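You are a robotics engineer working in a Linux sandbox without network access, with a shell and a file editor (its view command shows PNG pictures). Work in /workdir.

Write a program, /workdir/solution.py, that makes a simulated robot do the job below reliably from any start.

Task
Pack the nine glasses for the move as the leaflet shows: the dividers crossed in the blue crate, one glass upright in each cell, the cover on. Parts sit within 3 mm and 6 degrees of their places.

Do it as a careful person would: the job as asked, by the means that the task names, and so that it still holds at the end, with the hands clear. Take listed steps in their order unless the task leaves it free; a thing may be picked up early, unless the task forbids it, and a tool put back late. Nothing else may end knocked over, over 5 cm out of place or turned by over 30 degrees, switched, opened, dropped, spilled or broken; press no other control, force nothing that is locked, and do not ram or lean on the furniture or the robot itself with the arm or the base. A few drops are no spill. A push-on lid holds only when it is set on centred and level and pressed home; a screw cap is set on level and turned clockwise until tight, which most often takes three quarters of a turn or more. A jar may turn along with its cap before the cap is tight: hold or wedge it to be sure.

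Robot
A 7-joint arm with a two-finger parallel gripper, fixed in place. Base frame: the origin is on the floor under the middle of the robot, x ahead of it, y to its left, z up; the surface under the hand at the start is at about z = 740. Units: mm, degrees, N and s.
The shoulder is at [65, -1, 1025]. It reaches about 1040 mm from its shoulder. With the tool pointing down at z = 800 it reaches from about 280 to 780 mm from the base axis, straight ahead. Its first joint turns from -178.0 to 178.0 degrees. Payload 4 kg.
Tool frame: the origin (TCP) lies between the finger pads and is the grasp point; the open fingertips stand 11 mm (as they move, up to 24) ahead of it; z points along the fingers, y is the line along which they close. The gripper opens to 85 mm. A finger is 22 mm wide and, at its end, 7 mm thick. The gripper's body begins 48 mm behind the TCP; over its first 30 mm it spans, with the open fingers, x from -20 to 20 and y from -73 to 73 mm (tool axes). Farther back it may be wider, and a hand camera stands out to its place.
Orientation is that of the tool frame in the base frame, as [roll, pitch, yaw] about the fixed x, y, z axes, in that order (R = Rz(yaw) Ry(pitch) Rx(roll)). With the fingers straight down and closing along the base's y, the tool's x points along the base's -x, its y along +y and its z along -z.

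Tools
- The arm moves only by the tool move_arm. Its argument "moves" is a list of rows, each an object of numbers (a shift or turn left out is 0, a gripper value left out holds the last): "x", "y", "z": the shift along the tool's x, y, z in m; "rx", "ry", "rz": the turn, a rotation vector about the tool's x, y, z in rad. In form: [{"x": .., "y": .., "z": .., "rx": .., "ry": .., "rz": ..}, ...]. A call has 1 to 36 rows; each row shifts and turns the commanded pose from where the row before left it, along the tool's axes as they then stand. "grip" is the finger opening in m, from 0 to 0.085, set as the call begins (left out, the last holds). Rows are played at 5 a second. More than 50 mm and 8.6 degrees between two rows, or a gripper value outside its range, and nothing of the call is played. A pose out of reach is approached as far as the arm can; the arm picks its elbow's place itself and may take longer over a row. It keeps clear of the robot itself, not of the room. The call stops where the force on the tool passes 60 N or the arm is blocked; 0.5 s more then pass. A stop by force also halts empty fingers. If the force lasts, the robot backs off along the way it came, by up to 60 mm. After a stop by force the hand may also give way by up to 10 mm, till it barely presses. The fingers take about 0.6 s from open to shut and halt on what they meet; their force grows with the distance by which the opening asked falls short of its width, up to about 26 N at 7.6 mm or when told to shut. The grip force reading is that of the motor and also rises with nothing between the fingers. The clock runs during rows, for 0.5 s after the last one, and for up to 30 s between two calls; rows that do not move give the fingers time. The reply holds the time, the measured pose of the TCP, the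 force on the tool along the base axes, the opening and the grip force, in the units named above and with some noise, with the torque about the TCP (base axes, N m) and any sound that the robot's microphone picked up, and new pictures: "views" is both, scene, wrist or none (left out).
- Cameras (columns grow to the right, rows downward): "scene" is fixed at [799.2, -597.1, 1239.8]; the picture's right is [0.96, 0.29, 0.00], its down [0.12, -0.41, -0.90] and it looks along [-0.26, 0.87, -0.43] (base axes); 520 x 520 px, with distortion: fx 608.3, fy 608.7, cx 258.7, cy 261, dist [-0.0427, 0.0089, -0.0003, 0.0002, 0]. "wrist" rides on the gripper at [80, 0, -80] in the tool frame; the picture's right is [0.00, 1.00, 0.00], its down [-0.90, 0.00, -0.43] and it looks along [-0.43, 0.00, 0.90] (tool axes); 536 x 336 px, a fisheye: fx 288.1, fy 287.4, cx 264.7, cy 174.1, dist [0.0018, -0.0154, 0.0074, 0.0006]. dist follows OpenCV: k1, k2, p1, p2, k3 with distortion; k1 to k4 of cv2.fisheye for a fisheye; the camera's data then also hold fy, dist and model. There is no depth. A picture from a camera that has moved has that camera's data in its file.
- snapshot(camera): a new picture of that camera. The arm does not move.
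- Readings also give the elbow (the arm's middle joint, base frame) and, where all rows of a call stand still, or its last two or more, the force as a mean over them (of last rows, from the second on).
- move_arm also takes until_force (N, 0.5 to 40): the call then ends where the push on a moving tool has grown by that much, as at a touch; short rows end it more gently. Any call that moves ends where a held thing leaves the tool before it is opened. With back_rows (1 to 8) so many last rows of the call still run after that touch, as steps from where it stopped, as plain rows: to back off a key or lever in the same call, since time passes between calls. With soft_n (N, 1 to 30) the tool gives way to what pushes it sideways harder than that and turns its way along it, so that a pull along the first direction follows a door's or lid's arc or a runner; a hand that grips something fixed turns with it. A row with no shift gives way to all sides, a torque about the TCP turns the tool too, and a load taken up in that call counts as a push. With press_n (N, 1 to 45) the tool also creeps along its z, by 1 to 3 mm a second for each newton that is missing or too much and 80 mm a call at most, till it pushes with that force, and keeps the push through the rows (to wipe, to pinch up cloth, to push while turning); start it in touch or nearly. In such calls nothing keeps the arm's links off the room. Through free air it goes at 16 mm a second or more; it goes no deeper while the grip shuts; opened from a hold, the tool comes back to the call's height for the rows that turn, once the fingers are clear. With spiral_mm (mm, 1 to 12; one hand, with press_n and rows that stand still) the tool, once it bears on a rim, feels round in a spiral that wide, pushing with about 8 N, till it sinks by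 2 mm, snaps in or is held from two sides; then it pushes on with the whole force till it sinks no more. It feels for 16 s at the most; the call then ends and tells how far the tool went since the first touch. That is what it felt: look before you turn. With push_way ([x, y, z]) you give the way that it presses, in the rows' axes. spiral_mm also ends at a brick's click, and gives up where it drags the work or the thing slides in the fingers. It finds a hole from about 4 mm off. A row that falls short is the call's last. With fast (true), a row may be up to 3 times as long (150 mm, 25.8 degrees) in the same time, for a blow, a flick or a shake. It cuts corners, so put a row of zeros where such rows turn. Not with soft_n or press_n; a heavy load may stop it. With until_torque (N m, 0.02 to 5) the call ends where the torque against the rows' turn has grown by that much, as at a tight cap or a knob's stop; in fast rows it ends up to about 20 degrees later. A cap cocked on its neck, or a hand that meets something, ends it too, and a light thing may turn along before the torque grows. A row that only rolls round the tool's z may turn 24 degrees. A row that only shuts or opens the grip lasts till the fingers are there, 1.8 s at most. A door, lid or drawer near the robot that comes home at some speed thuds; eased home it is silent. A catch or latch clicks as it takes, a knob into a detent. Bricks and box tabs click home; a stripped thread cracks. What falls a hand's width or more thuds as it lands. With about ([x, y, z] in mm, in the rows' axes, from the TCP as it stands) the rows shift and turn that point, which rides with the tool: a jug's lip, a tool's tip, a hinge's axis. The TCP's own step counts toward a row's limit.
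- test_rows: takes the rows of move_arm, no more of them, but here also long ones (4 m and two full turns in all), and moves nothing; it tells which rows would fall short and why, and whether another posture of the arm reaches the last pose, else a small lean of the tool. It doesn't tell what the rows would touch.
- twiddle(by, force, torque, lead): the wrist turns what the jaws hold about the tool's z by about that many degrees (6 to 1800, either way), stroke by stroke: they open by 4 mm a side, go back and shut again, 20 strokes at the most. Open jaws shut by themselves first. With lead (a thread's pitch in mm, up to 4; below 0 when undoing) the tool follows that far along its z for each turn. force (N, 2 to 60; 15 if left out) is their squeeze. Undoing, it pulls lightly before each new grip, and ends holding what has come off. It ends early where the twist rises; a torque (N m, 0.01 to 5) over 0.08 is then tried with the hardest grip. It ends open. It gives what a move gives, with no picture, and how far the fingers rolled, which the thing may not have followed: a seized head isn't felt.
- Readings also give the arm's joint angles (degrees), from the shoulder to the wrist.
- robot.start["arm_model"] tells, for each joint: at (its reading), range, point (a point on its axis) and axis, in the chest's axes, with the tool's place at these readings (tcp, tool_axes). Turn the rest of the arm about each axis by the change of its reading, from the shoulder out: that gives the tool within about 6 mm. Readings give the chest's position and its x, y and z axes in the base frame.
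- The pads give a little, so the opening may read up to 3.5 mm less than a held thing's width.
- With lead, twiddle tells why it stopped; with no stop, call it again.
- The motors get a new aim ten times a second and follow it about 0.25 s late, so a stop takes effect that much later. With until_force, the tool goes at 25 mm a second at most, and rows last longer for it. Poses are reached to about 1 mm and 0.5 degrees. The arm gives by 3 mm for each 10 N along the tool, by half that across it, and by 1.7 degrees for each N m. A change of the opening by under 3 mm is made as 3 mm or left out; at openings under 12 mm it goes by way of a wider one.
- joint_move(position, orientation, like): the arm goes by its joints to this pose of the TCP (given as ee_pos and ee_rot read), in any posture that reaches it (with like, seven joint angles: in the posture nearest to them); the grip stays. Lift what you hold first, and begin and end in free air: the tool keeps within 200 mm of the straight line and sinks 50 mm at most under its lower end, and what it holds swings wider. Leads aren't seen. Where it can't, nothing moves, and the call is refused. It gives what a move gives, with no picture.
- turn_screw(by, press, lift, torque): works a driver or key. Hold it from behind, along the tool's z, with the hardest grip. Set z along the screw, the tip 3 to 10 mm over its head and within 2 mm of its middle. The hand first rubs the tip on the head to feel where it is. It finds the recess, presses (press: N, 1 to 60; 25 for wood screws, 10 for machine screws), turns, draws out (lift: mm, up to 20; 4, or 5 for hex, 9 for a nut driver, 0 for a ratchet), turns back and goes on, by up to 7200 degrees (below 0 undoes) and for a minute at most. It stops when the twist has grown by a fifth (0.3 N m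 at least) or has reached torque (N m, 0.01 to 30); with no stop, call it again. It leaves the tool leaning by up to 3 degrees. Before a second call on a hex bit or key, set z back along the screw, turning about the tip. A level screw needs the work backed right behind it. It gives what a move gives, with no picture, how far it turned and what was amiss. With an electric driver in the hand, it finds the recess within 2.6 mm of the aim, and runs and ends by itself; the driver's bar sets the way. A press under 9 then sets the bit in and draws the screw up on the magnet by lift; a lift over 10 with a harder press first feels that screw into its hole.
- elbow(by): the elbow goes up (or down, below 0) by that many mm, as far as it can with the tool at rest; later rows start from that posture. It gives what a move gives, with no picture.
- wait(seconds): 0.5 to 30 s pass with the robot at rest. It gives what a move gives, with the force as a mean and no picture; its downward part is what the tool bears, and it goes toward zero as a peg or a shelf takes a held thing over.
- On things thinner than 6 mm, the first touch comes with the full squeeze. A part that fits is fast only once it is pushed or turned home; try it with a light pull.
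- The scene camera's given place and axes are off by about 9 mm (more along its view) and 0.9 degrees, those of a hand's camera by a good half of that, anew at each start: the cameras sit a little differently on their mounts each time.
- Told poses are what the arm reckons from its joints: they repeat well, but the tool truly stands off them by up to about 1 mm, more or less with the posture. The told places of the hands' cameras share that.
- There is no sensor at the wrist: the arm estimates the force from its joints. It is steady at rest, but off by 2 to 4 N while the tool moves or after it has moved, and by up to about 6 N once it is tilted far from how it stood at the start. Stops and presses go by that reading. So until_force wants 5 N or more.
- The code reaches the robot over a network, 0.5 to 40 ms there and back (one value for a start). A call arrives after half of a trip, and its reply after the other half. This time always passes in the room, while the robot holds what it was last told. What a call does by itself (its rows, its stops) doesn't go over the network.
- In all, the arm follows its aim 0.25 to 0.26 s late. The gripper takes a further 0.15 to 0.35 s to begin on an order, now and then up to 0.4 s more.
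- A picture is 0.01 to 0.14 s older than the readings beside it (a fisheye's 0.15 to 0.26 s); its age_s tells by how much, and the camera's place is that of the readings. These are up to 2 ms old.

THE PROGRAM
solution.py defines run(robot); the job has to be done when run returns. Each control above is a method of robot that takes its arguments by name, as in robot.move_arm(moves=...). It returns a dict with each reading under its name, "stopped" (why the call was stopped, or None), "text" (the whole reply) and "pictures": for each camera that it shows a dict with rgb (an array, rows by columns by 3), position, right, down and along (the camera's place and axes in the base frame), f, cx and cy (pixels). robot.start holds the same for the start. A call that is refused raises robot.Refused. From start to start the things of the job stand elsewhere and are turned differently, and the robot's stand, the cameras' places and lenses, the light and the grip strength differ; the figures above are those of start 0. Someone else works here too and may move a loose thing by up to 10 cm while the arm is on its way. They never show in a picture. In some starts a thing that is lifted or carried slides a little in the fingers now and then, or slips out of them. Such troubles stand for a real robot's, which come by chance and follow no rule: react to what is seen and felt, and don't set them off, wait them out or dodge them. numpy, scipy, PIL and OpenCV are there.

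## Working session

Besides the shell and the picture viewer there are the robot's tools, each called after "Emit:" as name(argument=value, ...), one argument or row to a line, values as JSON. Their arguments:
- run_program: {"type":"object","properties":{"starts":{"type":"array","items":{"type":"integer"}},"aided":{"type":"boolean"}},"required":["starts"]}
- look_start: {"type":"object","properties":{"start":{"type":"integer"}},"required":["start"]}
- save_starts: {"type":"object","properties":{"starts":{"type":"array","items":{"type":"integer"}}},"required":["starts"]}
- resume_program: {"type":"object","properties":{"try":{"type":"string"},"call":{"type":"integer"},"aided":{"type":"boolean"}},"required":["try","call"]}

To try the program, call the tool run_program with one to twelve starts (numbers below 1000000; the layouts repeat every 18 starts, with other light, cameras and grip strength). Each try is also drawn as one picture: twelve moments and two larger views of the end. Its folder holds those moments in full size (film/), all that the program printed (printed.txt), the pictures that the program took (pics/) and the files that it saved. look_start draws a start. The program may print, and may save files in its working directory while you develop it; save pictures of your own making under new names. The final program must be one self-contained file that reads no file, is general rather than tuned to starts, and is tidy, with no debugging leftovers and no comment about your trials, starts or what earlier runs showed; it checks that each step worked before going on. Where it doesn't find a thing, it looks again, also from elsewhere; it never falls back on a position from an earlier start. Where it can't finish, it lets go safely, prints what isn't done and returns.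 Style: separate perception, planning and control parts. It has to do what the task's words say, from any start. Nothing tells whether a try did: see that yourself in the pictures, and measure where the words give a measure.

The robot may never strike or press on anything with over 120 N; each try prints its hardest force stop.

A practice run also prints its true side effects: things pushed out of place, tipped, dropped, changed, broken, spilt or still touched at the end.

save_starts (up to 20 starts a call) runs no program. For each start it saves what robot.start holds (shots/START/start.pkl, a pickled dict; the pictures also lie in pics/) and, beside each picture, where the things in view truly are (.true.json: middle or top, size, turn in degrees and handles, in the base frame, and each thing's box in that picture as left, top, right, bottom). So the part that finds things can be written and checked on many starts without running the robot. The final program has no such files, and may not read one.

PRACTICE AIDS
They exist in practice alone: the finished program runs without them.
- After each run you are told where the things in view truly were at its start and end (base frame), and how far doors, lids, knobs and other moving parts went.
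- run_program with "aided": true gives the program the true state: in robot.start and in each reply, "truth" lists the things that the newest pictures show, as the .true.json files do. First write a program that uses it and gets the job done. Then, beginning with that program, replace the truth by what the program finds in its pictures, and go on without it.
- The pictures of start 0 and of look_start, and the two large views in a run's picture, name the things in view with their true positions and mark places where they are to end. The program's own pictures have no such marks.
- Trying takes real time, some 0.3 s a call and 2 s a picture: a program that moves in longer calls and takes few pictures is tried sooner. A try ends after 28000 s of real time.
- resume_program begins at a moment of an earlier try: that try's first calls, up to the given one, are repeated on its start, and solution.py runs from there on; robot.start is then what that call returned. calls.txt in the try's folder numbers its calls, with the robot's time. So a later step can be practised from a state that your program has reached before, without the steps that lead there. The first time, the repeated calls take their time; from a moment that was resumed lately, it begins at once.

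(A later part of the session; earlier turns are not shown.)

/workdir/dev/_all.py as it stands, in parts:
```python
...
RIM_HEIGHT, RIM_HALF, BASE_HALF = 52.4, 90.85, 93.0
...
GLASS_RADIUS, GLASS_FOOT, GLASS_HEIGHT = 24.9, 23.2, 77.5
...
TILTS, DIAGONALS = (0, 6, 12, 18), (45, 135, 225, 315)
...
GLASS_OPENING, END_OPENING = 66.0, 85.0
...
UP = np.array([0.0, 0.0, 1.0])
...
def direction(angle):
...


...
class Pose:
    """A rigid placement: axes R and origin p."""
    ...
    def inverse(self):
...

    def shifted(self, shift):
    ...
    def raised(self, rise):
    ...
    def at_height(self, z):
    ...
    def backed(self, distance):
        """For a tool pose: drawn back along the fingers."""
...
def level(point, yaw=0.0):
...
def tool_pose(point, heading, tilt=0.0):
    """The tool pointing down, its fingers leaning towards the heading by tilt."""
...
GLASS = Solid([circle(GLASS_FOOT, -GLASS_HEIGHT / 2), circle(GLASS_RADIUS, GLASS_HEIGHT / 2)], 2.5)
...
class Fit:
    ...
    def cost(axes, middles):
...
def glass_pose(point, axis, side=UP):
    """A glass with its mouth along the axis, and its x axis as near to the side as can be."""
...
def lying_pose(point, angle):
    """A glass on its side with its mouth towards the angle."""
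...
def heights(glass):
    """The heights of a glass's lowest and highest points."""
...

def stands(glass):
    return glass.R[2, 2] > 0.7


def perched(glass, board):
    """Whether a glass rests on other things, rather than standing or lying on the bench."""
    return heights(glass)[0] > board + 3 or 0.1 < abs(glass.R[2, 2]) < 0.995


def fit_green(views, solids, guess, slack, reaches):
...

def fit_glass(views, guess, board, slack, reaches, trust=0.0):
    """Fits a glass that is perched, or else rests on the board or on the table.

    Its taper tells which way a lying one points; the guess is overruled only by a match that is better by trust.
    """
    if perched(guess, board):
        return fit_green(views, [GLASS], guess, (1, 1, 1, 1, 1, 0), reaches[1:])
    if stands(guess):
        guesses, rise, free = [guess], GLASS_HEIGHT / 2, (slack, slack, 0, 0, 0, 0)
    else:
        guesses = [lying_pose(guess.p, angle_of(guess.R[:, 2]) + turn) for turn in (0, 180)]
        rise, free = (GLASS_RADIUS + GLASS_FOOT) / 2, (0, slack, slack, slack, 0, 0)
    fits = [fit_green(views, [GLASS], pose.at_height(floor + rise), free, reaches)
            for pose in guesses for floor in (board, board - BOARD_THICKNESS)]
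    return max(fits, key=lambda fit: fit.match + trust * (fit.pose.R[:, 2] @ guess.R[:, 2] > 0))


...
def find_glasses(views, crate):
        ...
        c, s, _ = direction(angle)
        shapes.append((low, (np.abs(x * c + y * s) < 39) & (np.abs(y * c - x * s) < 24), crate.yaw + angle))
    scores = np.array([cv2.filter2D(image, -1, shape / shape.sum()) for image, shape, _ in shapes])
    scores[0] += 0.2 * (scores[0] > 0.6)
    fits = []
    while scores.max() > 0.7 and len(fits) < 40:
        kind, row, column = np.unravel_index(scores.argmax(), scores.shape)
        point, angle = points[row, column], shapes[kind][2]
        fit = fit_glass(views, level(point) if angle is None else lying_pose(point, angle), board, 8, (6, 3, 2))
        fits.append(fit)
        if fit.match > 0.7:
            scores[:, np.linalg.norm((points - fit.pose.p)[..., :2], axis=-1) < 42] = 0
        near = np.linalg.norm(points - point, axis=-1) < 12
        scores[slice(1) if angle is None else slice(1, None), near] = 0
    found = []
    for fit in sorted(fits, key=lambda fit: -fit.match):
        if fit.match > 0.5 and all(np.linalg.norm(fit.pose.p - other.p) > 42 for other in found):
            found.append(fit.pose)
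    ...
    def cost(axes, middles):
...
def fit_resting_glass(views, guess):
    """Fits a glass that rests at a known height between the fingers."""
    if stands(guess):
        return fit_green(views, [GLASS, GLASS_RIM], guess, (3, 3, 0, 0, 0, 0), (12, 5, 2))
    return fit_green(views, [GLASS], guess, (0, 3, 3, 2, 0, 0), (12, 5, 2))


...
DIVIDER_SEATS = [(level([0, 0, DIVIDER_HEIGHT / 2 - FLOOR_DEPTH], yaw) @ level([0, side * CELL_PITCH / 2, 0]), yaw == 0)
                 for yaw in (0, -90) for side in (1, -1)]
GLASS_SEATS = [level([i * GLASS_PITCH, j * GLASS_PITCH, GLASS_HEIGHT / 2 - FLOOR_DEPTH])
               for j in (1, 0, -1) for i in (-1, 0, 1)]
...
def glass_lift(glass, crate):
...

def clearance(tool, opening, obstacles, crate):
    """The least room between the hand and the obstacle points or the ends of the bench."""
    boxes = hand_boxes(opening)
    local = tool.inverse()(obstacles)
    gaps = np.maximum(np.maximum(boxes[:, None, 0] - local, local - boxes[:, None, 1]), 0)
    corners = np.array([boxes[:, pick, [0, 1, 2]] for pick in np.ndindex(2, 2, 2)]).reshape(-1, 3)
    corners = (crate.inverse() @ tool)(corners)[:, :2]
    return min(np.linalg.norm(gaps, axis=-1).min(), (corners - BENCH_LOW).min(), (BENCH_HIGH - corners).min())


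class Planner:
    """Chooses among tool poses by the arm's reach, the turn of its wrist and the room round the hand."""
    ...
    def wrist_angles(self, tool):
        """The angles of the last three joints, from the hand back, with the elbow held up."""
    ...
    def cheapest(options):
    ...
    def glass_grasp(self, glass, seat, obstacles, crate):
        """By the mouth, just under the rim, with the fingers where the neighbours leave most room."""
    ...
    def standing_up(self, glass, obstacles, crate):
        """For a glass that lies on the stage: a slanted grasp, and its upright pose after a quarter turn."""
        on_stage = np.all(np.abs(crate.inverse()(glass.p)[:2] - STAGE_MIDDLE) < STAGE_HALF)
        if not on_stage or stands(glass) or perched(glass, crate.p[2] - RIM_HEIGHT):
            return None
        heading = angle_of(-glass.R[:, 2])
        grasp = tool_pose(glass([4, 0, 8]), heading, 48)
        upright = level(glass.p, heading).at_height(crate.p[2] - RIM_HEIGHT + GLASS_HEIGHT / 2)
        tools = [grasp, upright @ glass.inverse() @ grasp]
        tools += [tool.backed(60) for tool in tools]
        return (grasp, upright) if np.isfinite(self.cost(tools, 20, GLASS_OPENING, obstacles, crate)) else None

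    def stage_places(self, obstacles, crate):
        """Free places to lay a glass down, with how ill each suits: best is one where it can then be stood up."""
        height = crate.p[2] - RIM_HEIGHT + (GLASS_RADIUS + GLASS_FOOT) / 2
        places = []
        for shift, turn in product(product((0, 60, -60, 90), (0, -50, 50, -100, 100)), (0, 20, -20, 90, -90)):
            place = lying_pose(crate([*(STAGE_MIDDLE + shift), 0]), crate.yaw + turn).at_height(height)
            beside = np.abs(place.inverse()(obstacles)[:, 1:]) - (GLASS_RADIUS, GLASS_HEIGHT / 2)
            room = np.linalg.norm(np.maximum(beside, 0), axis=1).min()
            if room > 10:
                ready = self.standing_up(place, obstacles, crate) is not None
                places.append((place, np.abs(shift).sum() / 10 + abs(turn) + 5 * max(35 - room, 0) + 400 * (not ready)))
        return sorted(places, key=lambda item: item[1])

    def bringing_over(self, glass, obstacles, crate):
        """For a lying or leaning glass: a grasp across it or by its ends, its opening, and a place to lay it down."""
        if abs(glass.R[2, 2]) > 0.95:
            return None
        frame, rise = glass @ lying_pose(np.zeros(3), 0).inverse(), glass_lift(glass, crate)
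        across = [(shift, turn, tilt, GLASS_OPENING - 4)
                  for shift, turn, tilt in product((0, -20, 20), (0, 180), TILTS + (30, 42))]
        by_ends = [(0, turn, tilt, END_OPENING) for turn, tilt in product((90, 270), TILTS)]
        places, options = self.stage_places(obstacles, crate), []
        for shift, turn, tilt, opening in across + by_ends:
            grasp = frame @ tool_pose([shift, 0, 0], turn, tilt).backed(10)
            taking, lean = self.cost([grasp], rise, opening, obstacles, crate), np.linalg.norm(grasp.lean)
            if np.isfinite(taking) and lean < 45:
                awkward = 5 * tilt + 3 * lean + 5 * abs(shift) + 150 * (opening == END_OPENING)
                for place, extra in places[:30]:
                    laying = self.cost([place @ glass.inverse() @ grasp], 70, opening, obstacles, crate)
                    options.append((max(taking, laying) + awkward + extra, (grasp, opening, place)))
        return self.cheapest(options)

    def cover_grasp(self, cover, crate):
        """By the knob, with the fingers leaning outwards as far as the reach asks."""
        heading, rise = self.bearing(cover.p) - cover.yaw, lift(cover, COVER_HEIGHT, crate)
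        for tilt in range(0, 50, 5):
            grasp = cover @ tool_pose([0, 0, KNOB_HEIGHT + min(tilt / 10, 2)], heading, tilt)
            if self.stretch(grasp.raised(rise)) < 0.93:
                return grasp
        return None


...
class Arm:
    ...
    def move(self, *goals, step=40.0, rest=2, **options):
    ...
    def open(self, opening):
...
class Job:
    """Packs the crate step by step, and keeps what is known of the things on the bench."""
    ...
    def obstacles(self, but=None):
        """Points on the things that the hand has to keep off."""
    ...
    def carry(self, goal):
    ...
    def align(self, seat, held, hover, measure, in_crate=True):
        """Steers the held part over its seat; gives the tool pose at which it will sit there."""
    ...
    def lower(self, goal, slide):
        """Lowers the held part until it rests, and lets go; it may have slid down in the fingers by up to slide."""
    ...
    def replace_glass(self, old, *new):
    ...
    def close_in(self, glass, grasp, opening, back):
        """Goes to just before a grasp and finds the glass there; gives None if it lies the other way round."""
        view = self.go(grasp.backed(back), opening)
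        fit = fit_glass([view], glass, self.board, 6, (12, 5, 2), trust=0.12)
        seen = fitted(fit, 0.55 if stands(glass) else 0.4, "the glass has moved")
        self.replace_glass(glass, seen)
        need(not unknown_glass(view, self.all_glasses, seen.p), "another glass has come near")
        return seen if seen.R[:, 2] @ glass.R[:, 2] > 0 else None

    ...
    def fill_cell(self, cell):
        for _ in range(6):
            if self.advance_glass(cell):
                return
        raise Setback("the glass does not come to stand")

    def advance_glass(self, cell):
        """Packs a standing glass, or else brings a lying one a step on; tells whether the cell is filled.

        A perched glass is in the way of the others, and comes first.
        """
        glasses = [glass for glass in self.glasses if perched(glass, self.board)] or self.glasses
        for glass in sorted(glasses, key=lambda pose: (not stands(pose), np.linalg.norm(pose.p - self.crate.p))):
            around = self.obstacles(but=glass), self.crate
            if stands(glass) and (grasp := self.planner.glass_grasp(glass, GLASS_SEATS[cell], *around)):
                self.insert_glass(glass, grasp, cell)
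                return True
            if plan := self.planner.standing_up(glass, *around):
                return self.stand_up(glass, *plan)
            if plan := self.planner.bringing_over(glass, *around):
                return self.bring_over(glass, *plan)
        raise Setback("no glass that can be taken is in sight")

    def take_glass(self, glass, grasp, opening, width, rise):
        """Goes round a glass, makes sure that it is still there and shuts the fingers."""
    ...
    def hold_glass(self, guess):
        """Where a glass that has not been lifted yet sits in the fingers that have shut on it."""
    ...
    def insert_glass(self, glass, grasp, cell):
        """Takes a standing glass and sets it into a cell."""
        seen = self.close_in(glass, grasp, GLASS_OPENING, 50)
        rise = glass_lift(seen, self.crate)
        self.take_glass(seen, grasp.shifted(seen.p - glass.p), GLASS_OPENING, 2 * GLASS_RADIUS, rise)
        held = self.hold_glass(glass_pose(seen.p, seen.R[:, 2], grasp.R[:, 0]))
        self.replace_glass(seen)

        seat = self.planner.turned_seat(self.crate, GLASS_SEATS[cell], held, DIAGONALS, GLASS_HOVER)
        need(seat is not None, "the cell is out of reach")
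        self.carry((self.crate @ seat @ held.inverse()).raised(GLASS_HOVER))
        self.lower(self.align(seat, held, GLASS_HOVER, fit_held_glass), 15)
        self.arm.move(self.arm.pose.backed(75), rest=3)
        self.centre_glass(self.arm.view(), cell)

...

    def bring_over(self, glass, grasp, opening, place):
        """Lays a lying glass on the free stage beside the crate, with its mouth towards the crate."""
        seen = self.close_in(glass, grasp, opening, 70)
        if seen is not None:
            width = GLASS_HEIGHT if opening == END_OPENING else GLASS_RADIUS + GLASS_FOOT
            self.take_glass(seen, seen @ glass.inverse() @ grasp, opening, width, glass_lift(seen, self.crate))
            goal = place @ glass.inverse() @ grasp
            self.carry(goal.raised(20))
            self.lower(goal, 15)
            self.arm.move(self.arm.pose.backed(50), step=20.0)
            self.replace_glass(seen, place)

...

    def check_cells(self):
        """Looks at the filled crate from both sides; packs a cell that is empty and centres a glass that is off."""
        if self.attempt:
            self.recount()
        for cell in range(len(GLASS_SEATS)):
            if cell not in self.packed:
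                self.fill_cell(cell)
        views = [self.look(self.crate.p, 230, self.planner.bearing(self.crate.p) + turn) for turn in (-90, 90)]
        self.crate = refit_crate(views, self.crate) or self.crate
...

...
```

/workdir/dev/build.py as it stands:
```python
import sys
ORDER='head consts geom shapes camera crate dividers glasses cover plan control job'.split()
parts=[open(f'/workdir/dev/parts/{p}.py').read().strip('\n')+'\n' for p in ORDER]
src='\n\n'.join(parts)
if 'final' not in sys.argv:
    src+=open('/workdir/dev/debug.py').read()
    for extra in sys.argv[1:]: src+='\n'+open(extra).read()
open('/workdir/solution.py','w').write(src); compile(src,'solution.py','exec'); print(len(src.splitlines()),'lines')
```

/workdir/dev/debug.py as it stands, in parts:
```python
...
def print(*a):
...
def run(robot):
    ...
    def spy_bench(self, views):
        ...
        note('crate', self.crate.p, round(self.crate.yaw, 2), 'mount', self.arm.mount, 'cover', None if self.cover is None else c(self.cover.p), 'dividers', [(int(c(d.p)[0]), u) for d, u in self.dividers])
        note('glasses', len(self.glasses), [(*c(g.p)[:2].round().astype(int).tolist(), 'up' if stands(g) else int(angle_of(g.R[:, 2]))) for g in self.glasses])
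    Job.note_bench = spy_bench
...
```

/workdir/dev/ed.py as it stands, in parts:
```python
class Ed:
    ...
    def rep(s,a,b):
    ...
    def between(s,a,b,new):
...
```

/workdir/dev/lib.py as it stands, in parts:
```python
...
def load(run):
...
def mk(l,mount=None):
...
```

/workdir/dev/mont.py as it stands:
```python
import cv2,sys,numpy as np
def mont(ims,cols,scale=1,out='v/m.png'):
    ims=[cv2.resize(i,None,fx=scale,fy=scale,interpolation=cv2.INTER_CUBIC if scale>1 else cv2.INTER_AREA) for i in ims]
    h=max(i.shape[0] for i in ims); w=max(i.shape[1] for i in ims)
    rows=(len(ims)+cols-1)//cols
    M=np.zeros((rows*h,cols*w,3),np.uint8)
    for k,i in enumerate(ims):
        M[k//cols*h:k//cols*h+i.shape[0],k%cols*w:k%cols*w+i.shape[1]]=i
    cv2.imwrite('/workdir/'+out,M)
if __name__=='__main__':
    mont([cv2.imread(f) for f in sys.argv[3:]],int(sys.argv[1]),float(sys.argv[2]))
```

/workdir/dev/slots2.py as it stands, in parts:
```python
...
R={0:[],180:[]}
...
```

```bash
cd /workdir/runs; for r in 028_start76 028_start78 028_start79; do echo == $r; grep -A22 "  found" $r/out.txt | grep -v "recount\|search_glass" | cut -c1-190 | head -70; done
```

```text
== 028_start76
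  found (array([-60., -70.,  17.]), 50, -135) truth [(array([-60., -69.,  18.]), 50, -173.0)]
    call 174 SLOW 12.3 rows 27
    #50 call 175 pack_glass/fill_cell/advance_glass/bring_over/close_in/go 
      fit 0.61 [the glass has moved] in crate [-59.9 -70.4  17.1] up [43.4 -0. ] - truth [-0.8 -1.6 -1. ] tilt 50
    call 177 t=288.3 pack_glass/fill_cell/advance_glass/bring_over/take_glass/surround p=[350.8, 273.1, 829.7] F=[-1.1, 0.4, 1.2] op=62.4 stop=None 
    #51 call 178 pack_glass/fill_cell/advance_glass/bring_over/take_glass 
      fit 0.49 [the glass is not betwe] in crate [-59.5 -67.2  14.3] up [43.4  0.2] - truth [ 1.7  0.4 -3.8] tilt 50
    call 183 t=299.4 pack_glass/fill_cell/advance_glass/bring_over/lower p=[281.6, 359.9, 786.1] F=[0.7, 0.6, -0.1] op=48.4 stop=stopped in row 7: the force on the tool changed by as much a 
    #52 call 190 pack_glass/fill_cell/advance_glass/insert_glass/close_in/go JOINTS [35.2, 43.3, -35.5, 83.6, 26.6, 61.7, -23.0] model [ 0.4 57.6  2.1]
      fit 0.93 [the glass has moved] in crate [-166.3   53.3  -13.6] up [0. 0.] - truth [-0.2  0.2  0.3] tilt 0
    call 192 t=313.1 pack_glass/fill_cell/advance_glass/insert_glass/take_glass/surround p=[358.3, 430.7, 827.5] F=[0.0, 0.2, 0.7] op=65.5 stop=None 
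    #53 call 193 pack_glass/fill_cell/advance_glass/insert_glass/take_glass JOINTS [36.1, 47.2, -33.9, 86.8, 30.4, 55.4, -26.6] model [ 0.5 50.3  3.4]
      fit 0.42 [the glass is not betwe] in crate [-166.4   53.3  -13.6] up [0. 0.] - truth [-0.2  0.3  0.3] tilt 0
    #54 call 196 pack_glass/fill_cell/advance_glass/insert_glass/hold_glass JOINTS [36.2, 47.2, -33.9, 86.8, 30.4, 55.4, -26.7] model [ 0.7 50.3  3.5]
      fit 0.35 [the glass is not betwe] in crate [-166.1   53.4  -13.6] up [0. 0.] - truth [0.  0.1 0.3] tilt 0
    #55 call 199 pack_glass/fill_cell/advance_glass/insert_glass/align 
      fit 0.38 [the part does not sit ] in crate [-57.8  58.9  82.9] up [-0.8 -0.1] - truth [ 0.1 -1.1 -0.2] tilt 0
    call 204 t=329.7 pack_glass/fill_cell/advance_glass/insert_glass/lower p=[437.2, 359.7, 832.5] F=[0.4, -0.4, 0.5] op=48.8 stop=stopped in row 21: the force on the tool changed by as much
    #56 call 209 pack_glass/fill_cell/advance_glass/insert_glass 
      fit 0.95 [no glass stands in the] in crate [-58.6  58.5  -8.6] up [0. 0.] - truth [ 0.5 -1.1  0.3] tilt 0
      CELL 0 views 1 seen [-0. -1.] 1.0 true [-1.  -0.9] 1.3
    #57 call 211 pack_glass/fill_cell/advance_glass/insert_glass/close_in/go 
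      fit 0.94 [the glass has moved] in crate [-154.3 -138.6  -13.6] up [0. 0.] - truth [0.4 0.1 0.3] tilt 0
--
  found (array([-50., -62.,  17.]), 53, -44) truth [(array([-51., -61.,  17.]), 54, -129.0)]
    call 251 SLOW 17.8 rows 15
    #74 call 252 pack_glass/fill_cell/advance_glass/bring_over/close_in/go 
      fit 0.82 [the glass has moved] in crate [-48.  -61.7  16.2] up [44.8 -0. ] - truth [ 2.1 -2.8 -0.9] tilt 54
    call 256 t=432.4 pack_glass/fill_cell/advance_glass/bring_over/take_glass/surround p=[367.8, 258.3, 840.9] F=[-0.2, -0.3, 1.8] op=62.4 stop=None 
    #75 call 257 pack_glass/fill_cell/advance_glass/bring_over/take_glass 
      fit 0.43 [the glass is not betwe] in crate [-45.2 -61.1  18.4] up [44.8  0.1] - truth [ 4.5 -4.3  1.3] tilt 54
    call 262 t=442.3 pack_glass/fill_cell/advance_glass/bring_over/lower p=[396.1, 449.1, 784.5] F=[0.0, -0.7, 0.1] op=48.4 stop=stopped in row 7: the force on the tool changed by as much a 
    call 267 SLOW 2.6 rows 2
    #76 call 269 pack_glass/fill_cell/advance_glass/insert_glass/close_in/go 
      fit 0.78 [the glass has moved] in crate [-250.7  -30.8  -13.6] up [0. 0.] - truth [-0.6  0.3  0.3] tilt 0
    call 270 t=455.6 pack_glass/fill_cell/advance_glass/insert_glass/take_glass/surround p=[238.5, 431.4, 827.4] F=[-0.2, -0.8, -0.1] op=65.5 stop=None 
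    #77 call 271 pack_glass/fill_cell/advance_glass/insert_glass/take_glass 
      fit 0.36 [the glass is not betwe] in crate [-250.9  -30.8  -13.6] up [0. 0.] - truth [-0.6  0.5  0.3] tilt 0
    #78 call 274 pack_glass/fill_cell/advance_glass/insert_glass/hold_glass 
      fit 0.47 [the glass is not betwe] in crate [-250.7  -30.8  -13.6] up [0. 0.] - truth [-0.5  0.4  0.3] tilt 0
    #79 call 277 pack_glass/fill_cell/advance_glass/insert_glass/align 
      fit 0.58 [the part does not sit ] in crate [ 1.8 58.  81.8] up [-0.6 -0. ] - truth [-0.1 -0.1 -0.3] tilt 0
    call 282 t=472.6 pack_glass/fill_cell/advance_glass/insert_glass/lower p=[479.0, 318.7, 833.1] F=[-0.8, 0.2, 0.4] op=49.2 stop=stopped in row 21: the force on the tool changed by as much
    #80 call 287 pack_glass/fill_cell/advance_glass/insert_glass 
      fit 0.85 [no glass stands in the] in crate [ 0.1 59.3 -8.6] up [0. 0.] - truth [-0.4  0.1  0.3] tilt 0
      CELL 1 views 1 seen [ 0.1 -0.1] 0.1 true [ 0.  -0.9] 0.9
    call 288 SLOW 5.5 rows 15
--
  found (array([-47.,   2.,  18.]), 46, -37) truth [(array([-48.,   3.,  18.]), 47, -120.0)]
glass 4: no glass that can be taken is in sight
    call 349 SLOW 14.0 rows 26
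    UNWIND [-92.7, 17.7, -123.5, 128.9, 13.2, 37.2, 7.1] -> [27.9, 14.9, -0.8, 96.9, -0.1, 68.1, 0.1] [410.3, 193.4, 1004.6]
    call 357 SLOW 6.2 rows 0
    crate [437.6 276.2 804.9] -44.99 mount [-4.2 -1.8  8.5 -0.4 -0.1 -0.7] cover [398.1  35.7   4.6] dividers []
    glasses 5 [(-467, 101, 137), (-325, 10, 'up'), (-386, -99, 'up'), (-169, -51, -64), (-171, 101, -65)]
    call 366 SLOW 13.2 rows 28
  found (array([-47.,   2.,  18.]), 46, -37) truth [(array([-48.,   3.,  18.]), 47, -120.0)]
glass 4: no glass that can be taken is in sight
    call 378 SLOW 13.3 rows 26
    crate [437.6 275.7 804.9] -44.96 mount [-4.2 -1.8  8.5 -0.4 -0.1 -0.7] cover [397.7  35.5   5.4] dividers []
    glasses 5 [(-325, 11, 'up'), (-387, -98, 'up'), (-467, 102, 137), (-169, -51, -64), (-172, 102, -65)]
    call 394 SLOW 12.3 rows 28
  found (array([-47.,   2.,  18.]), 46, -37) truth [(array([-48.,   3.,  18.]), 47, -120.0)]
glass 4: no glass that can be taken is in sight
    call 406 SLOW 13.6 rows 26
    call 414 SLOW 5.1 rows 11
    crate [437.9 275.7 804.9] -44.86 mount [-4.2 -1.8  8.5 -0.4 -0.1 -0.7] cover [397.4  34.9   5. ] dividers []
    glasses 5 [(-467, 102, 137), (-325, 11, 'up'), (-387, -98, 'up'), (-170, -50, -64), (-172, 102, -65)]
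    call 422 SLOW 11.7 rows 28
  found (array([-48.,   3.,  18.]), 46, -37) truth [(array([-48.,   3.,  18.]), 47, -120.0)]
== 028_start78
  found (array([11., 60., 17.]), 46, -45) truth [(array([10., 61., 17.]), 48, -122.0)]
    call 195 SLOW 10.3 rows 14
    #55 call 196 pack_glass/fill_cell/advance_glass/bring_over/close_in/go 
      fit 0.73 [the glass has moved] in crate [12.9 60.3 15.7] up [42.3 -0.1] - truth [ 1.4 -2.4 -1.8] tilt 48
    call 198 t=321.1 pack_glass/fill_cell/advance_glass/bring_over/take_glass/surround p=[567.7, 300.3, 841.8] F=[-0.7, -0.3, 1.0] op=62.4 stop=None 
    #56 call 199 pack_glass/fill_cell/advance_glass/bring_over/take_glass 
      fit 0.60 [the glass is not betwe] in crate [13.3 60.4 16.1] up [42.3 -0.2] - truth [ 1.8 -2.6 -1.4] tilt 48
    call 200 SLOW 1.9 rows 1
    call 204 t=330.8 pack_glass/fill_cell/advance_glass/bring_over/lower p=[333.2, 308.7, 781.8] F=[-0.4, -0.9, -0.8] op=48.4 stop=stopped in row 7: the force on the tool changed by as much 
    #57 call 211 pack_glass/fill_cell/advance_glass/insert_glass/close_in/go 
      fit 0.87 [the glass has moved] in crate [-251.4  -30.6  -13.6] up [0. 0.] - truth [-0.9 -0.  -0.1] tilt 0
    call 216 t=349.3 pack_glass/fill_cell/advance_glass/insert_glass/take_glass/surround p=[309.3, 431.5, 827.1] F=[-0.8, -0.5, -0.1] op=66.4 stop=None 
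    #58 call 217 pack_glass/fill_cell/advance_glass/insert_glass/take_glass 
      fit 0.50 [the glass is not betwe] in crate [-251.3  -30.5  -13.6] up [0. 0.] - truth [-0.8 -0.  -0.1] tilt 0
    call 218 SLOW 1.9 rows 1
    #59 call 220 pack_glass/fill_cell/advance_glass/insert_glass/hold_glass 
      fit 0.46 [the glass is not betwe] in crate [-251.5  -30.7  -13.6] up [0. 0.] - truth [-0.  -0.1 -0.1] tilt 0
    #60 call 223 pack_glass/fill_cell/advance_glass/insert_glass/align 
      fit 0.53 [the part does not sit ] in crate [ 0.4 57.6 82.8] up [-0.3 -0. ] - truth [-0.3 -0.3 -0.7] tilt 0
    call 228 t=366.5 pack_glass/fill_cell/advance_glass/insert_glass/lower p=[549.6, 317.9, 832.9] F=[-0.4, 0.5, -1.1] op=47.6 stop=stopped in row 21: the force on the tool changed by as muc
    #61 call 233 pack_glass/fill_cell/advance_glass/insert_glass 
      fit 0.88 [no glass stands in the] in crate [-1.1 59.3 -8.6] up [0. 0.] - truth [-0.7 -0.2 -0.1] tilt 0
      CELL 1 views 1 seen [-0.8  0.8] 1.1 true [-0.9  0.1] 1.0
--
  found (array([-19., 127., -16.]), 180, -55) truth [(array([-20., 129., -14.]), 180, 42.0)]
    call 277 SLOW 14.0 rows 20
    #79 call 278 pack_glass/fill_cell/advance_glass/insert_glass/close_in/go 
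      fit 0.03 [the glass has moved] in crate [-292.4 -127.9  -13.6] up [0. 0.] - truth [-47.4   3.8  -0.1] tilt 0
glass 3: the glass has moved
    crate [508.2 274.8 804.5] -44.91 mount [-0.9 -0.3  5.7 -0.5  0.1  0.2] cover None dividers []
    glasses 6 [(-335, 54, 'up'), (-335, -30, 'up'), (-476, 26, 132), (-388, -107, 'up'), (-255, -97, 'up'), (-170, -105, -45)]
    call 296 SLOW 20.7 rows 29
  found (array([-19., 127., -16.]), 180, 167) truth [(array([-19., 129., -14.]), 180, 42.0)]
    call 308 SLOW 12.1 rows 21
    #94 call 309 pack_glass/fill_cell/advance_glass/insert_glass/close_in/go 
      fit 0.87 [the glass has moved] in crate [-255.5  -97.2  -13.6] up [0. 0.] - truth [-0.4 -0.7 -0.1] tilt 0
    call 311 t=537.4 pack_glass/fill_cell/advance_glass/insert_glass/take_glass/surround p=[258.4, 386.5, 827.1] F=[0.9, 1.2, -1.9] op=66.4 stop=None 
    #95 call 312 pack_glass/fill_cell/advance_glass/insert_glass/take_glass 
      fit 0.47 [the glass is not betwe] in crate [-255.4  -96.4  -13.6] up [0. 0.] - truth [ 0.2 -0.1 -0.1] tilt 0
    call 313 SLOW 1.8 rows 1
    #96 call 315 pack_glass/fill_cell/advance_glass/insert_glass/hold_glass 
      fit 0.62 [the glass is not betwe] in crate [-255.5  -97.2  -13.6] up [0. 0.] - truth [-0.4 -0.6 -0.1] tilt 0
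    #97 call 318 pack_glass/fill_cell/advance_glass/insert_glass/align 
      fit 0.55 [the part does not sit ] in crate [59.1 57.3 80.8] up [-0.5 -0. ] - truth [-0.3 -0.2 -0.7] tilt 0
    call 323 t=554.8 pack_glass/fill_cell/advance_glass/insert_glass/lower p=[592.3, 275.5, 832.2] F=[-2.5, -0.2, -0.4] op=49.2 stop=stopped in row 21: the force on the tool changed by as mu
    #98 call 328 pack_glass/fill_cell/advance_glass/insert_glass 
      fit 0.85 [no glass stands in the] in crate [59.7 59.6 -8.6] up [0. 0.] - truth [-0.2 -1.1 -0.1] tilt 0
      CELL 2 views 1 seen [ 0.5 -0.1] 0.5 true [ 0.1 -0. ] 0.1
    #99 call 330 pack_glass/fill_cell/advance_glass/insert_glass/close_in/go 
      fit 0.93 [the glass has moved] in crate [-335.3  -30.8  -13.6] up [0. 0.] - truth [-0.5 -0.8 -0.1] tilt 0
    call 332 t=568.6 pack_glass/fill_cell/advance_glass/insert_glass/take_glass/surround p=[249.3, 490.3, 827.7] F=[-1.6, -0.3, -1.2] op=66.4 stop=None 
    #100 call 333 pack_glass/fill_cell/advance_glass/insert_glass/take_glass 
      fit 0.68 [the glass is not betwe] in crate [-334.7  -30.9  -13.6] up [0. 0.] - truth [-0.2 -1.4 -0.1] tilt 0
    call 334 SLOW 1.8 rows 1
    #101 call 336 pack_glass/fill_cell/advance_glass/insert_glass/hold_glass 
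--
  found (array([-19., 127., -16.]), 180, -151) truth [(array([-19., 129., -14.]), 180, 42.0)]
    call 370 SLOW 12.0 rows 20
    #116 call 371 pack_glass/fill_cell/advance_glass/insert_glass/close_in/go 
      fit 0.93 [the glass has moved] in crate [-335.1   53.   -13.6] up [0. 0.] - truth [-1.  -0.6 -0.1] tilt 0
    call 376 t=651.8 pack_glass/fill_cell/advance_glass/insert_glass/take_glass/surround p=[309.7, 549.3, 828.1] F=[1.3, -0.5, -2.5] op=66.4 stop=None 
    #117 call 377 pack_glass/fill_cell/advance_glass/insert_glass/take_glass 
      fit 0.79 [the glass is not betwe] in crate [-334.9   53.2  -13.6] up [0. 0.] - truth [-0.7 -0.7 -0.1] tilt 0
    #118 call 380 pack_glass/fill_cell/advance_glass/insert_glass/hold_glass 
      fit 0.72 [the glass is not betwe] in crate [-335.1   53.   -13.6] up [0. 0.] - truth [-1.  -0.6 -0.1] tilt 0
    #119 call 383 pack_glass/fill_cell/advance_glass/insert_glass/align 
      fit 0.73 [the part does not sit ] in crate [-57.7  -2.2  82.8] up [-0.5 -0.1] - truth [-0.8 -0.8 -0.7] tilt 0
    call 388 t=669.1 pack_glass/fill_cell/advance_glass/insert_glass/lower p=[466.4, 318.0, 833.3] F=[-1.0, -1.4, -1.3] op=49.2 stop=stopped in row 21: the force on the tool changed by as mu
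    #120 call 393 pack_glass/fill_cell/advance_glass/insert_glass 
      fit 0.97 [no glass stands in the] in crate [-59.5   0.9  -8.6] up [0. 0.] - truth [-0.3 -0.2 -0.1] tilt 0
== 028_start79
  found (array([-57., -11.,  18.]), 43, -135) truth [(array([-57., -10.,  19.]), 44, 156.0)]
    call 198 SLOW 13.8 rows 36
    #55 call 200 pack_glass/fill_cell/advance_glass/insert_glass/close_in/go JOINTS [91.4, 23.3, 44.4, 129.5, 8.9, 5.3, -157.4] model [ 75.6  19.4 137. ]
      fit 0.77 [the glass has moved] in crate [-57.1 -11.9  18.5] up [39.2  0. ] - truth [-0.9 -1.2 -0.4] tilt 44
    call 201 t=320.6 pack_glass/fill_cell/advance_glass/insert_glass/take_glass/surround p=[406.1, 327.2, 852.3] F=[0.6, 0.5, 1.0] op=65.9 stop=None 
    #56 call 202 pack_glass/fill_cell/advance_glass/insert_glass/take_glass JOINTS [81.2, 30.9, 35.9, 127.9, 7.3, -1.7, -155.9] model [ 97.2  17.9 117.3]
      fit 0.70 [the glass is not betwe] in crate [-57.1 -12.1  18.3] up [39.2  0. ] - truth [-1.  -1.4 -0.6] tilt 44
    #57 call 205 pack_glass/fill_cell/advance_glass/insert_glass/hold_glass JOINTS [81.4, 30.9, 36.1, 128.1, 7.2, -2.1, -155.9] model [ 98.8  18.1 115.6]
      fit 0.70 [the glass is not betwe] in crate [-57.3 -12.4  18. ] up [-27.6  27.8] - truth [-1.4 -1.5 -0.9] tilt 44
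    #58 call 208 pack_glass/fill_cell/advance_glass/insert_glass/align 
      fit 0.60 [the part does not sit ] in crate [-1.  57.8 81.3] up [-0.2  0.3] - truth [ 0.  -0.4 -0.6] tilt 1
    call 211 t=336.9 pack_glass/fill_cell/advance_glass/insert_glass/lower p=[511.2, 353.5, 835.9] F=[2.4, 0.2, 1.1] op=48.3 stop=stopped in row 21: the force on the tool changed by as much 
    #59 call 216 pack_glass/fill_cell/advance_glass/insert_glass 
      fit 0.90 [no glass stands in the] in crate [-2.5 59.  -8.6] up [0. 0.] - truth [ 0.1 -0.9 -0.5] tilt 0
      CELL 1 views 1 seen [-2.   1.6] 2.5 true [-1.9  2.1] 2.8
    #60 call 218 pack_glass/fill_cell/advance_glass/insert_glass/centre_glass/shift_glass/go 
    call 220 t=349.1 pack_glass/fill_cell/advance_glass/insert_glass/centre_glass/shift_glass/surround p=[513.9, 354.7, 831.4] F=[0.0, -0.4, 0.3] op=66.9 stop=None 
    #61 call 223 pack_glass/fill_cell/advance_glass/insert_glass/centre_glass/shift_glass 
      fit 0.61 [no glass stands in the] in crate [-2.4 58.7 -8.6] up [0. 0.] - truth [-0.1 -1.1 -0.5] tilt 0
      CELL 1 views 0 seen [-2.1  1.3] 2.5 true [-1.9  2.1] 2.8
    call 229 t=358.7 pack_glass/fill_cell/advance_glass/insert_glass/centre_glass/shift_glass/lower p=[516.2, 353.2, 831.4] F=[-0.4, 0.0, 0.5] op=49.3 stop=stopped in row 4: the force on the
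    #62 call 234 pack_glass/fill_cell/advance_glass/insert_glass/centre_glass/shift_glass 
      fit 0.89 [no glass stands in the] in crate [ 0.4 59.7 -8.6] up [0. 0.] - truth [ 0.1 -0.3 -0.5] tilt 0
```

```bash
cd /workdir/dev; cat > e1.py <<'E'
from ed import Ed
g=Ed('glasses')
g.rep('''def stands(glass):
    return glass.R[2, 2] > 0.7
''','''def mouth_up(glass):
    return glass.R[2, 2] > 0.4


def lies(glass):
    return abs(glass.R[2, 2]) < 0.1


def on_end(glass):
    return abs(glass.R[2, 2]) > 0.995
''')
g.rep("    return heights(glass)[0] > board + 3 or 0.1 < abs(glass.R[2, 2]) < 0.995","    return heights(glass)[0] > board + 3 or not (lies(glass) or on_end(glass))")
g.rep("Its taper tells which way a lying one points; the guess","Its taper tells which way it points; the guess")
g.rep('''    if stands(guess):
        guesses, rise, free = [guess], GLASS_HEIGHT / 2, (slack, slack, 0, 0, 0, 0)
''','''    if on_end(guess):
        guesses = [glass_pose(guess.p, way * UP, direction(0)) for way in (1, -1)]
        rise, free = GLASS_HEIGHT / 2, (slack, slack, 0, 0, 0, 0)
''')
g.rep('''        fit = fit_glass(views, level(point) if angle is None else lying_pose(point, angle), board, 8, (6, 3, 2))
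''','''        guess, trust = (level(point), 1.0) if angle is None else (lying_pose(point, angle), 0.0)
        fit = fit_glass(views, guess, board, 8, (6, 3, 2), trust)
''')
g.rep("def fit_glass(views, guess, board, slack, reaches, trust=0.0):","def fit_glass(views, guess, board, slack, reaches, trust):")
g.rep('''    """Fits a glass that rests at a known height between the fingers."""
    if stands(guess):''','''    """Fits a glass that rests between the fingers; its rim counts where they point into its mouth."""
    if views[0].tool.R[:, 2] @ guess.R[:, 2] < -0.85:''')
p=Ed('plan')
p.rep("if not on_stage or stands(glass) or perched(","if not on_stage or not lies(glass) or perched(")
p.rep('''        for shift, turn in product(product((0, 60, -60, 90), (0, -50, 50, -100, 100)), (0, 20, -20, 90, -90)):''',
'''        for shift, turn in product(product((0, 60, -60, 90, -160), (0, -50, 50, -100, 100)), (0, 20, -20, 90, -90)):''')
p.between('    def bringing_over(','    def cover_grasp(','''    def bringing_over(self, glass, obstacles, crate):
        """For a glass that is not upright: a grasp across it or by its ends, its opening, and the move that lays it."""
        across = [(shift, turn, tilt, GLASS_OPENING - 4)
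                  for shift, turn, tilt in product((0, -20, 20), (0, 180), TILTS + (30, 42))]
        across += [(-20, 180, -42, GLASS_OPENING - 4)] * int(glass.R[2, 2] < -0.4)
        by_ends = [(0, turn, tilt, END_OPENING) for turn, tilt in product((90, 270), TILTS)]
        sides = [direction(angle) for angle in range(0, 360, 30)] if abs(glass.R[2, 2]) > 0.95 else [UP]
        places, rise, options = self.stage_places(obstacles, crate)[:30], glass_lift(glass, crate), []
        for side, (shift, turn, tilt, opening) in product(sides, across + by_ends):
            frame = glass_pose(glass.p, glass.R[:, 2], side)
            grasp = frame @ lying_pose(np.zeros(3), 0).inverse() @ tool_pose([shift, 0, 0], turn, tilt).backed(10)
            lean = np.linalg.norm(grasp.lean)
            if lean < 52 and np.isfinite(taking := self.cost([grasp], rise, opening, obstacles, crate)):
                awkward = 5 * abs(tilt) + 3 * lean + 5 * abs(shift) + 150 * (opening == END_OPENING)
                for place, extra in places:
                    goal = place @ frame.inverse() @ grasp
                    laying = self.cost([goal], 70, opening, obstacles, crate)
                    options.append((max(taking, laying) + awkward + extra, (grasp, opening, goal, place)))
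        return self.cheapest(options)

''')
j=Ed('job')
j.rep("0.55 if stands(glass) else 0.4","0.55 if on_end(glass) else 0.4")
j.rep("(not stands(pose), np","(not mouth_up(pose), np")
j.rep('''            if stands(glass) and (grasp := self.planner.glass_grasp(glass, GLASS_SEATS[cell], *around)):
                self.insert_glass(glass, grasp, cell)
                return True
            if plan := self.planner.standing_up(glass, *around):
                return self.stand_up(glass, *plan)
            if plan := self.planner.bringing_over(glass, *around):
''','''            if mouth_up(glass) and (grasp := self.planner.glass_grasp(glass, GLASS_SEATS[cell], *around)):
                return self.insert_glass(glass, grasp, cell)
            if plan := self.planner.standing_up(glass, *around):
                return self.stand_up(glass, *plan)
            if glass.R[2, 2] < 0.95 and (plan := self.planner.bringing_over(glass, *around)):
''')
j.rep('''        for _ in range(6):
            if self.advance_glass(cell):
                return
''','''        for _ in range(6):
            self.advance_glass(cell)
            if cell in self.packed:
                return
''')
j.rep('''Packs a standing glass, or else brings a lying one a step on; tells whether the cell is filled.

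        A perched glass is in the way of the others, and comes first.
        """''','''Packs a standing glass, or else brings another a step on; a perched one is in the way, and comes first."""''')
j.rep('''        seen = self.close_in(glass, grasp, GLASS_OPENING, 50)
        rise =''','''        seen = self.close_in(glass, grasp, GLASS_OPENING, 50)
        if seen is None:
            return
        rise =''')
j.between('    def bring_over(','    def check_cells(','''    def bring_over(self, glass, grasp, opening, goal, place):
        """Lays a glass on the free stage beside the crate, with its mouth towards the crate."""
        seen = self.close_in(glass, grasp, opening, 70)
        if seen is None:
            return
        width = GLASS_HEIGHT if opening == END_OPENING else GLASS_RADIUS + GLASS_FOOT
        self.take_glass(seen, grasp_moved(grasp, glass, seen), opening, width, glass_lift(seen, self.crate))
        self.carry(goal.raised(20))
        self.lower(goal, 15)
        self.arm.move(self.arm.pose.backed(50), step=20.0)
        self.replace_glass(seen, place)

    def stand_up(self, glass, grasp, upright):
        """Takes a lying glass aslant, turns it by a quarter turn and stands it where it lay."""
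        seen = self.close_in(glass, grasp, GLASS_OPENING, 60)
        if seen is None:
            return
        self.take_glass(seen, grasp_moved(grasp, glass, seen), GLASS_OPENING, GLASS_RADIUS + GLASS_FOOT, 45)
        held = self.hold_glass(seen)
        self.carry((upright @ held.inverse()).raised(15))
        self.lower(self.align(self.crate.inverse() @ upright, held, 15, fit_held_glass, in_crate=False), 15)
        self.arm.move(self.arm.pose.backed(60), step=20.0)
        self.replace_glass(seen, upright)

''')
j.rep("self.take_glass(seen, grasp.shifted(seen.p - glass.p), GLASS_OPENING, 2","self.take_glass(seen, grasp_moved(grasp, glass, seen), GLASS_OPENING, 2")
p.rep('''def clearance(''','''def grasp_moved(grasp, glass, seen):
    """A grasp that was planned for a glass, taken along to where that glass is now seen."""
    return glass_pose(seen.p, seen.R[:, 2], glass.R[:, 0]) @ glass.inverse() @ grasp


def clearance(''')
E
cat ed.py; python e1.py; grep -n "stands(" parts/*.py debug.py inj*.py; sed -i 's/if stands(g) else/if mouth_up(g) else/' debug.py; awk 'length>120' parts/*.py
cat > t.py <<'E'
from lib import *
import time
for pd,P in pickle.load(open('perch.pkl','rb')):
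    job=Job.__new__(Job); job.planner=pl=Planner.__new__(Planner); pl.__dict__.update(pd)
    job.crate,job.cover,g,*job.glasses=[Pose(*p) for p in P]; job.seated=[job.crate@s for s,_ in DIVIDER_SEATS]; job.dividers=[]; job.packed={}
    ci=job.crate.inverse(); ob=job.obstacles(); t=time.time()
    bo=pl.bringing_over(g,ob,job.crate)
    print('glass',ci(g.p),(ci@g).R[:,2],'gg',pl.glass_grasp(g,GLASS_SEATS[0],ob,job.crate) is not None,'bo',bo and (bo[0].lean,pl.wrist_angles(bo[0]),bo[2].lean,pl.wrist_angles(bo[2]),ci(bo[3].p)),round(time.time()-t,1))
E
python t.py
```

```text
class Ed:
    def __init__(s,p): s.p='/workdir/dev/'+(p if p.endswith('.py') else f'parts/{p}.py'); s.s=open(s.p).read()
    def rep(s,a,b):
        assert s.s.count(a)==1,(a,s.s.count(a)); s.s=s.s.replace(a,b); open(s.p,'w').write(s.s); return s
    def between(s,a,b,new):
        i=s.s.index(a); j=len(s.s) if b is None else s.s.index(b,i); s.s=s.s[:i]+new+s.s[j:]; open(s.p,'w').write(s.s); return s
debug.py:58:        note('glasses', len(self.glasses), [(*c(g.p)[:2].round().astype(int).tolist(), 'up' if stands(g) else int(angle_of(g.R[:, 2]))) for g in self.glasses])
glass [  3.89 -68.9   17.29] [-0.   -0.83  0.56] gg True bo (array([-23.02,  23.17,   0.  ]), array([18.28, 86.44, 11.82]), array([-0., -0.,  0.]), array([52.19, 53.48,  0.  ]), array([-420.  ,  100.  ,  -28.35])) 4.4
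glass [-59.74 -69.96  17.5 ] [-0.   -0.76  0.65] gg False bo (array([-27.61,  27.59,  -0.  ]), array([ 0.99, 90.09,  0.8 ]), array([-0.,  0.,  0.]), array([54.81, 50.76,  0.  ]), array([-420.  ,   -0.  ,  -28.35])) 2.0
glass [-50.18 -61.78  17.18] [0.8  0.01 0.6 ] gg True bo (array([-24.84, -25.31,  -0.  ]), array([38.52, 54.5 , 42.13]), array([-0., -0., -0.]), array([54.66, 50.84,  0.  ]), array([-420.  ,    0.  ,  -28.35])) 4.5
glass [-47.31   2.1   18.21] [0.71 0.1  0.69] gg True bo None 2.5
glass [10.76 60.11 16.83] [ 0.72 -0.01  0.69] gg True bo (array([-21.71, -21.39,   0.  ]), array([68.  , 59.93, 35.86]), array([8.48, 8.49, 0.  ]), array([114.28,  33.47,  22.04]), array([-170.  , -100.  ,  -28.35])) 5.0
glass [-19.3  127.02 -15.94] [ 0. -0. -1.] gg False bo None 1.8
glass [-19.24 126.6  -15.79] [-0.01 -0.01 -1.  ] gg False bo None 2.9
glass [-56.85 -11.48  18.08] [-0.   -0.68  0.73] gg True bo (array([-23.72,  23.93,  -0.  ]), array([  1.13, 101.75,   0.67]), array([ 5.07, 10.88,  0.  ]), array([113.98,  66.5 ,  12.41]), array([-170.  ,  100.  ,  -28.35])) 2.1
```

```bash
cd /workdir/dev; cat > t.py <<'E'
from lib import *
from multiprocessing import Pool
def one(r):
    out=[]
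    L=load(r)
    for l in L:
        if l['tag'].endswith('insert_glass/close_in/go'):
            v=mk(l); crate=Pose(*l['crate']); tip=v.tool([0,0,50+27])
            t=min([t for t in l['truth'] if 'juice' in t['name']],key=lambda t:np.linalg.norm(t['centre']-tip),default=None)
            if t is None or t['tilt']>2 or np.linalg.norm(t['centre']-tip)>15: continue
            board=crate.p[2]-RIM_HEIGHT
            m=[max(fit_green([v],[GLASS],glass_pose(t['centre'],w*UP,direction(0)).at_height(f+GLASS_HEIGHT/2),(6,6,0,0,0,0),(12,5,2)).match for f in (board,board-12)) for w in (1,-1)]
            out.append(m)
    return out
runs=[f.split('/')[-1] for f in glob.glob('/workdir/runs/02[567]_*')]
M=np.array(sum(Pool(4).map(one,runs),[]))
d=M[:,0]-M[:,1]; print(len(M),np.percentile(d,[0,1,5,50,95]),np.percentile(M[:,1],[0,5,50,95,100]),np.percentile(M[:,0],[0,5,50,95,100]))
E
nproc; time python t.py
```

```text
2
156 [0.17 0.22 0.27 0.37 0.42] [0.37 0.49 0.55 0.6  0.67] [0.75 0.83 0.91 0.95 0.97]
real	0m18.919s
user	0m31.616s
sys	0m3.407s
```

```bash
cd /workdir/dev; python build.py inj9.py
```

```text
1835 lines
```

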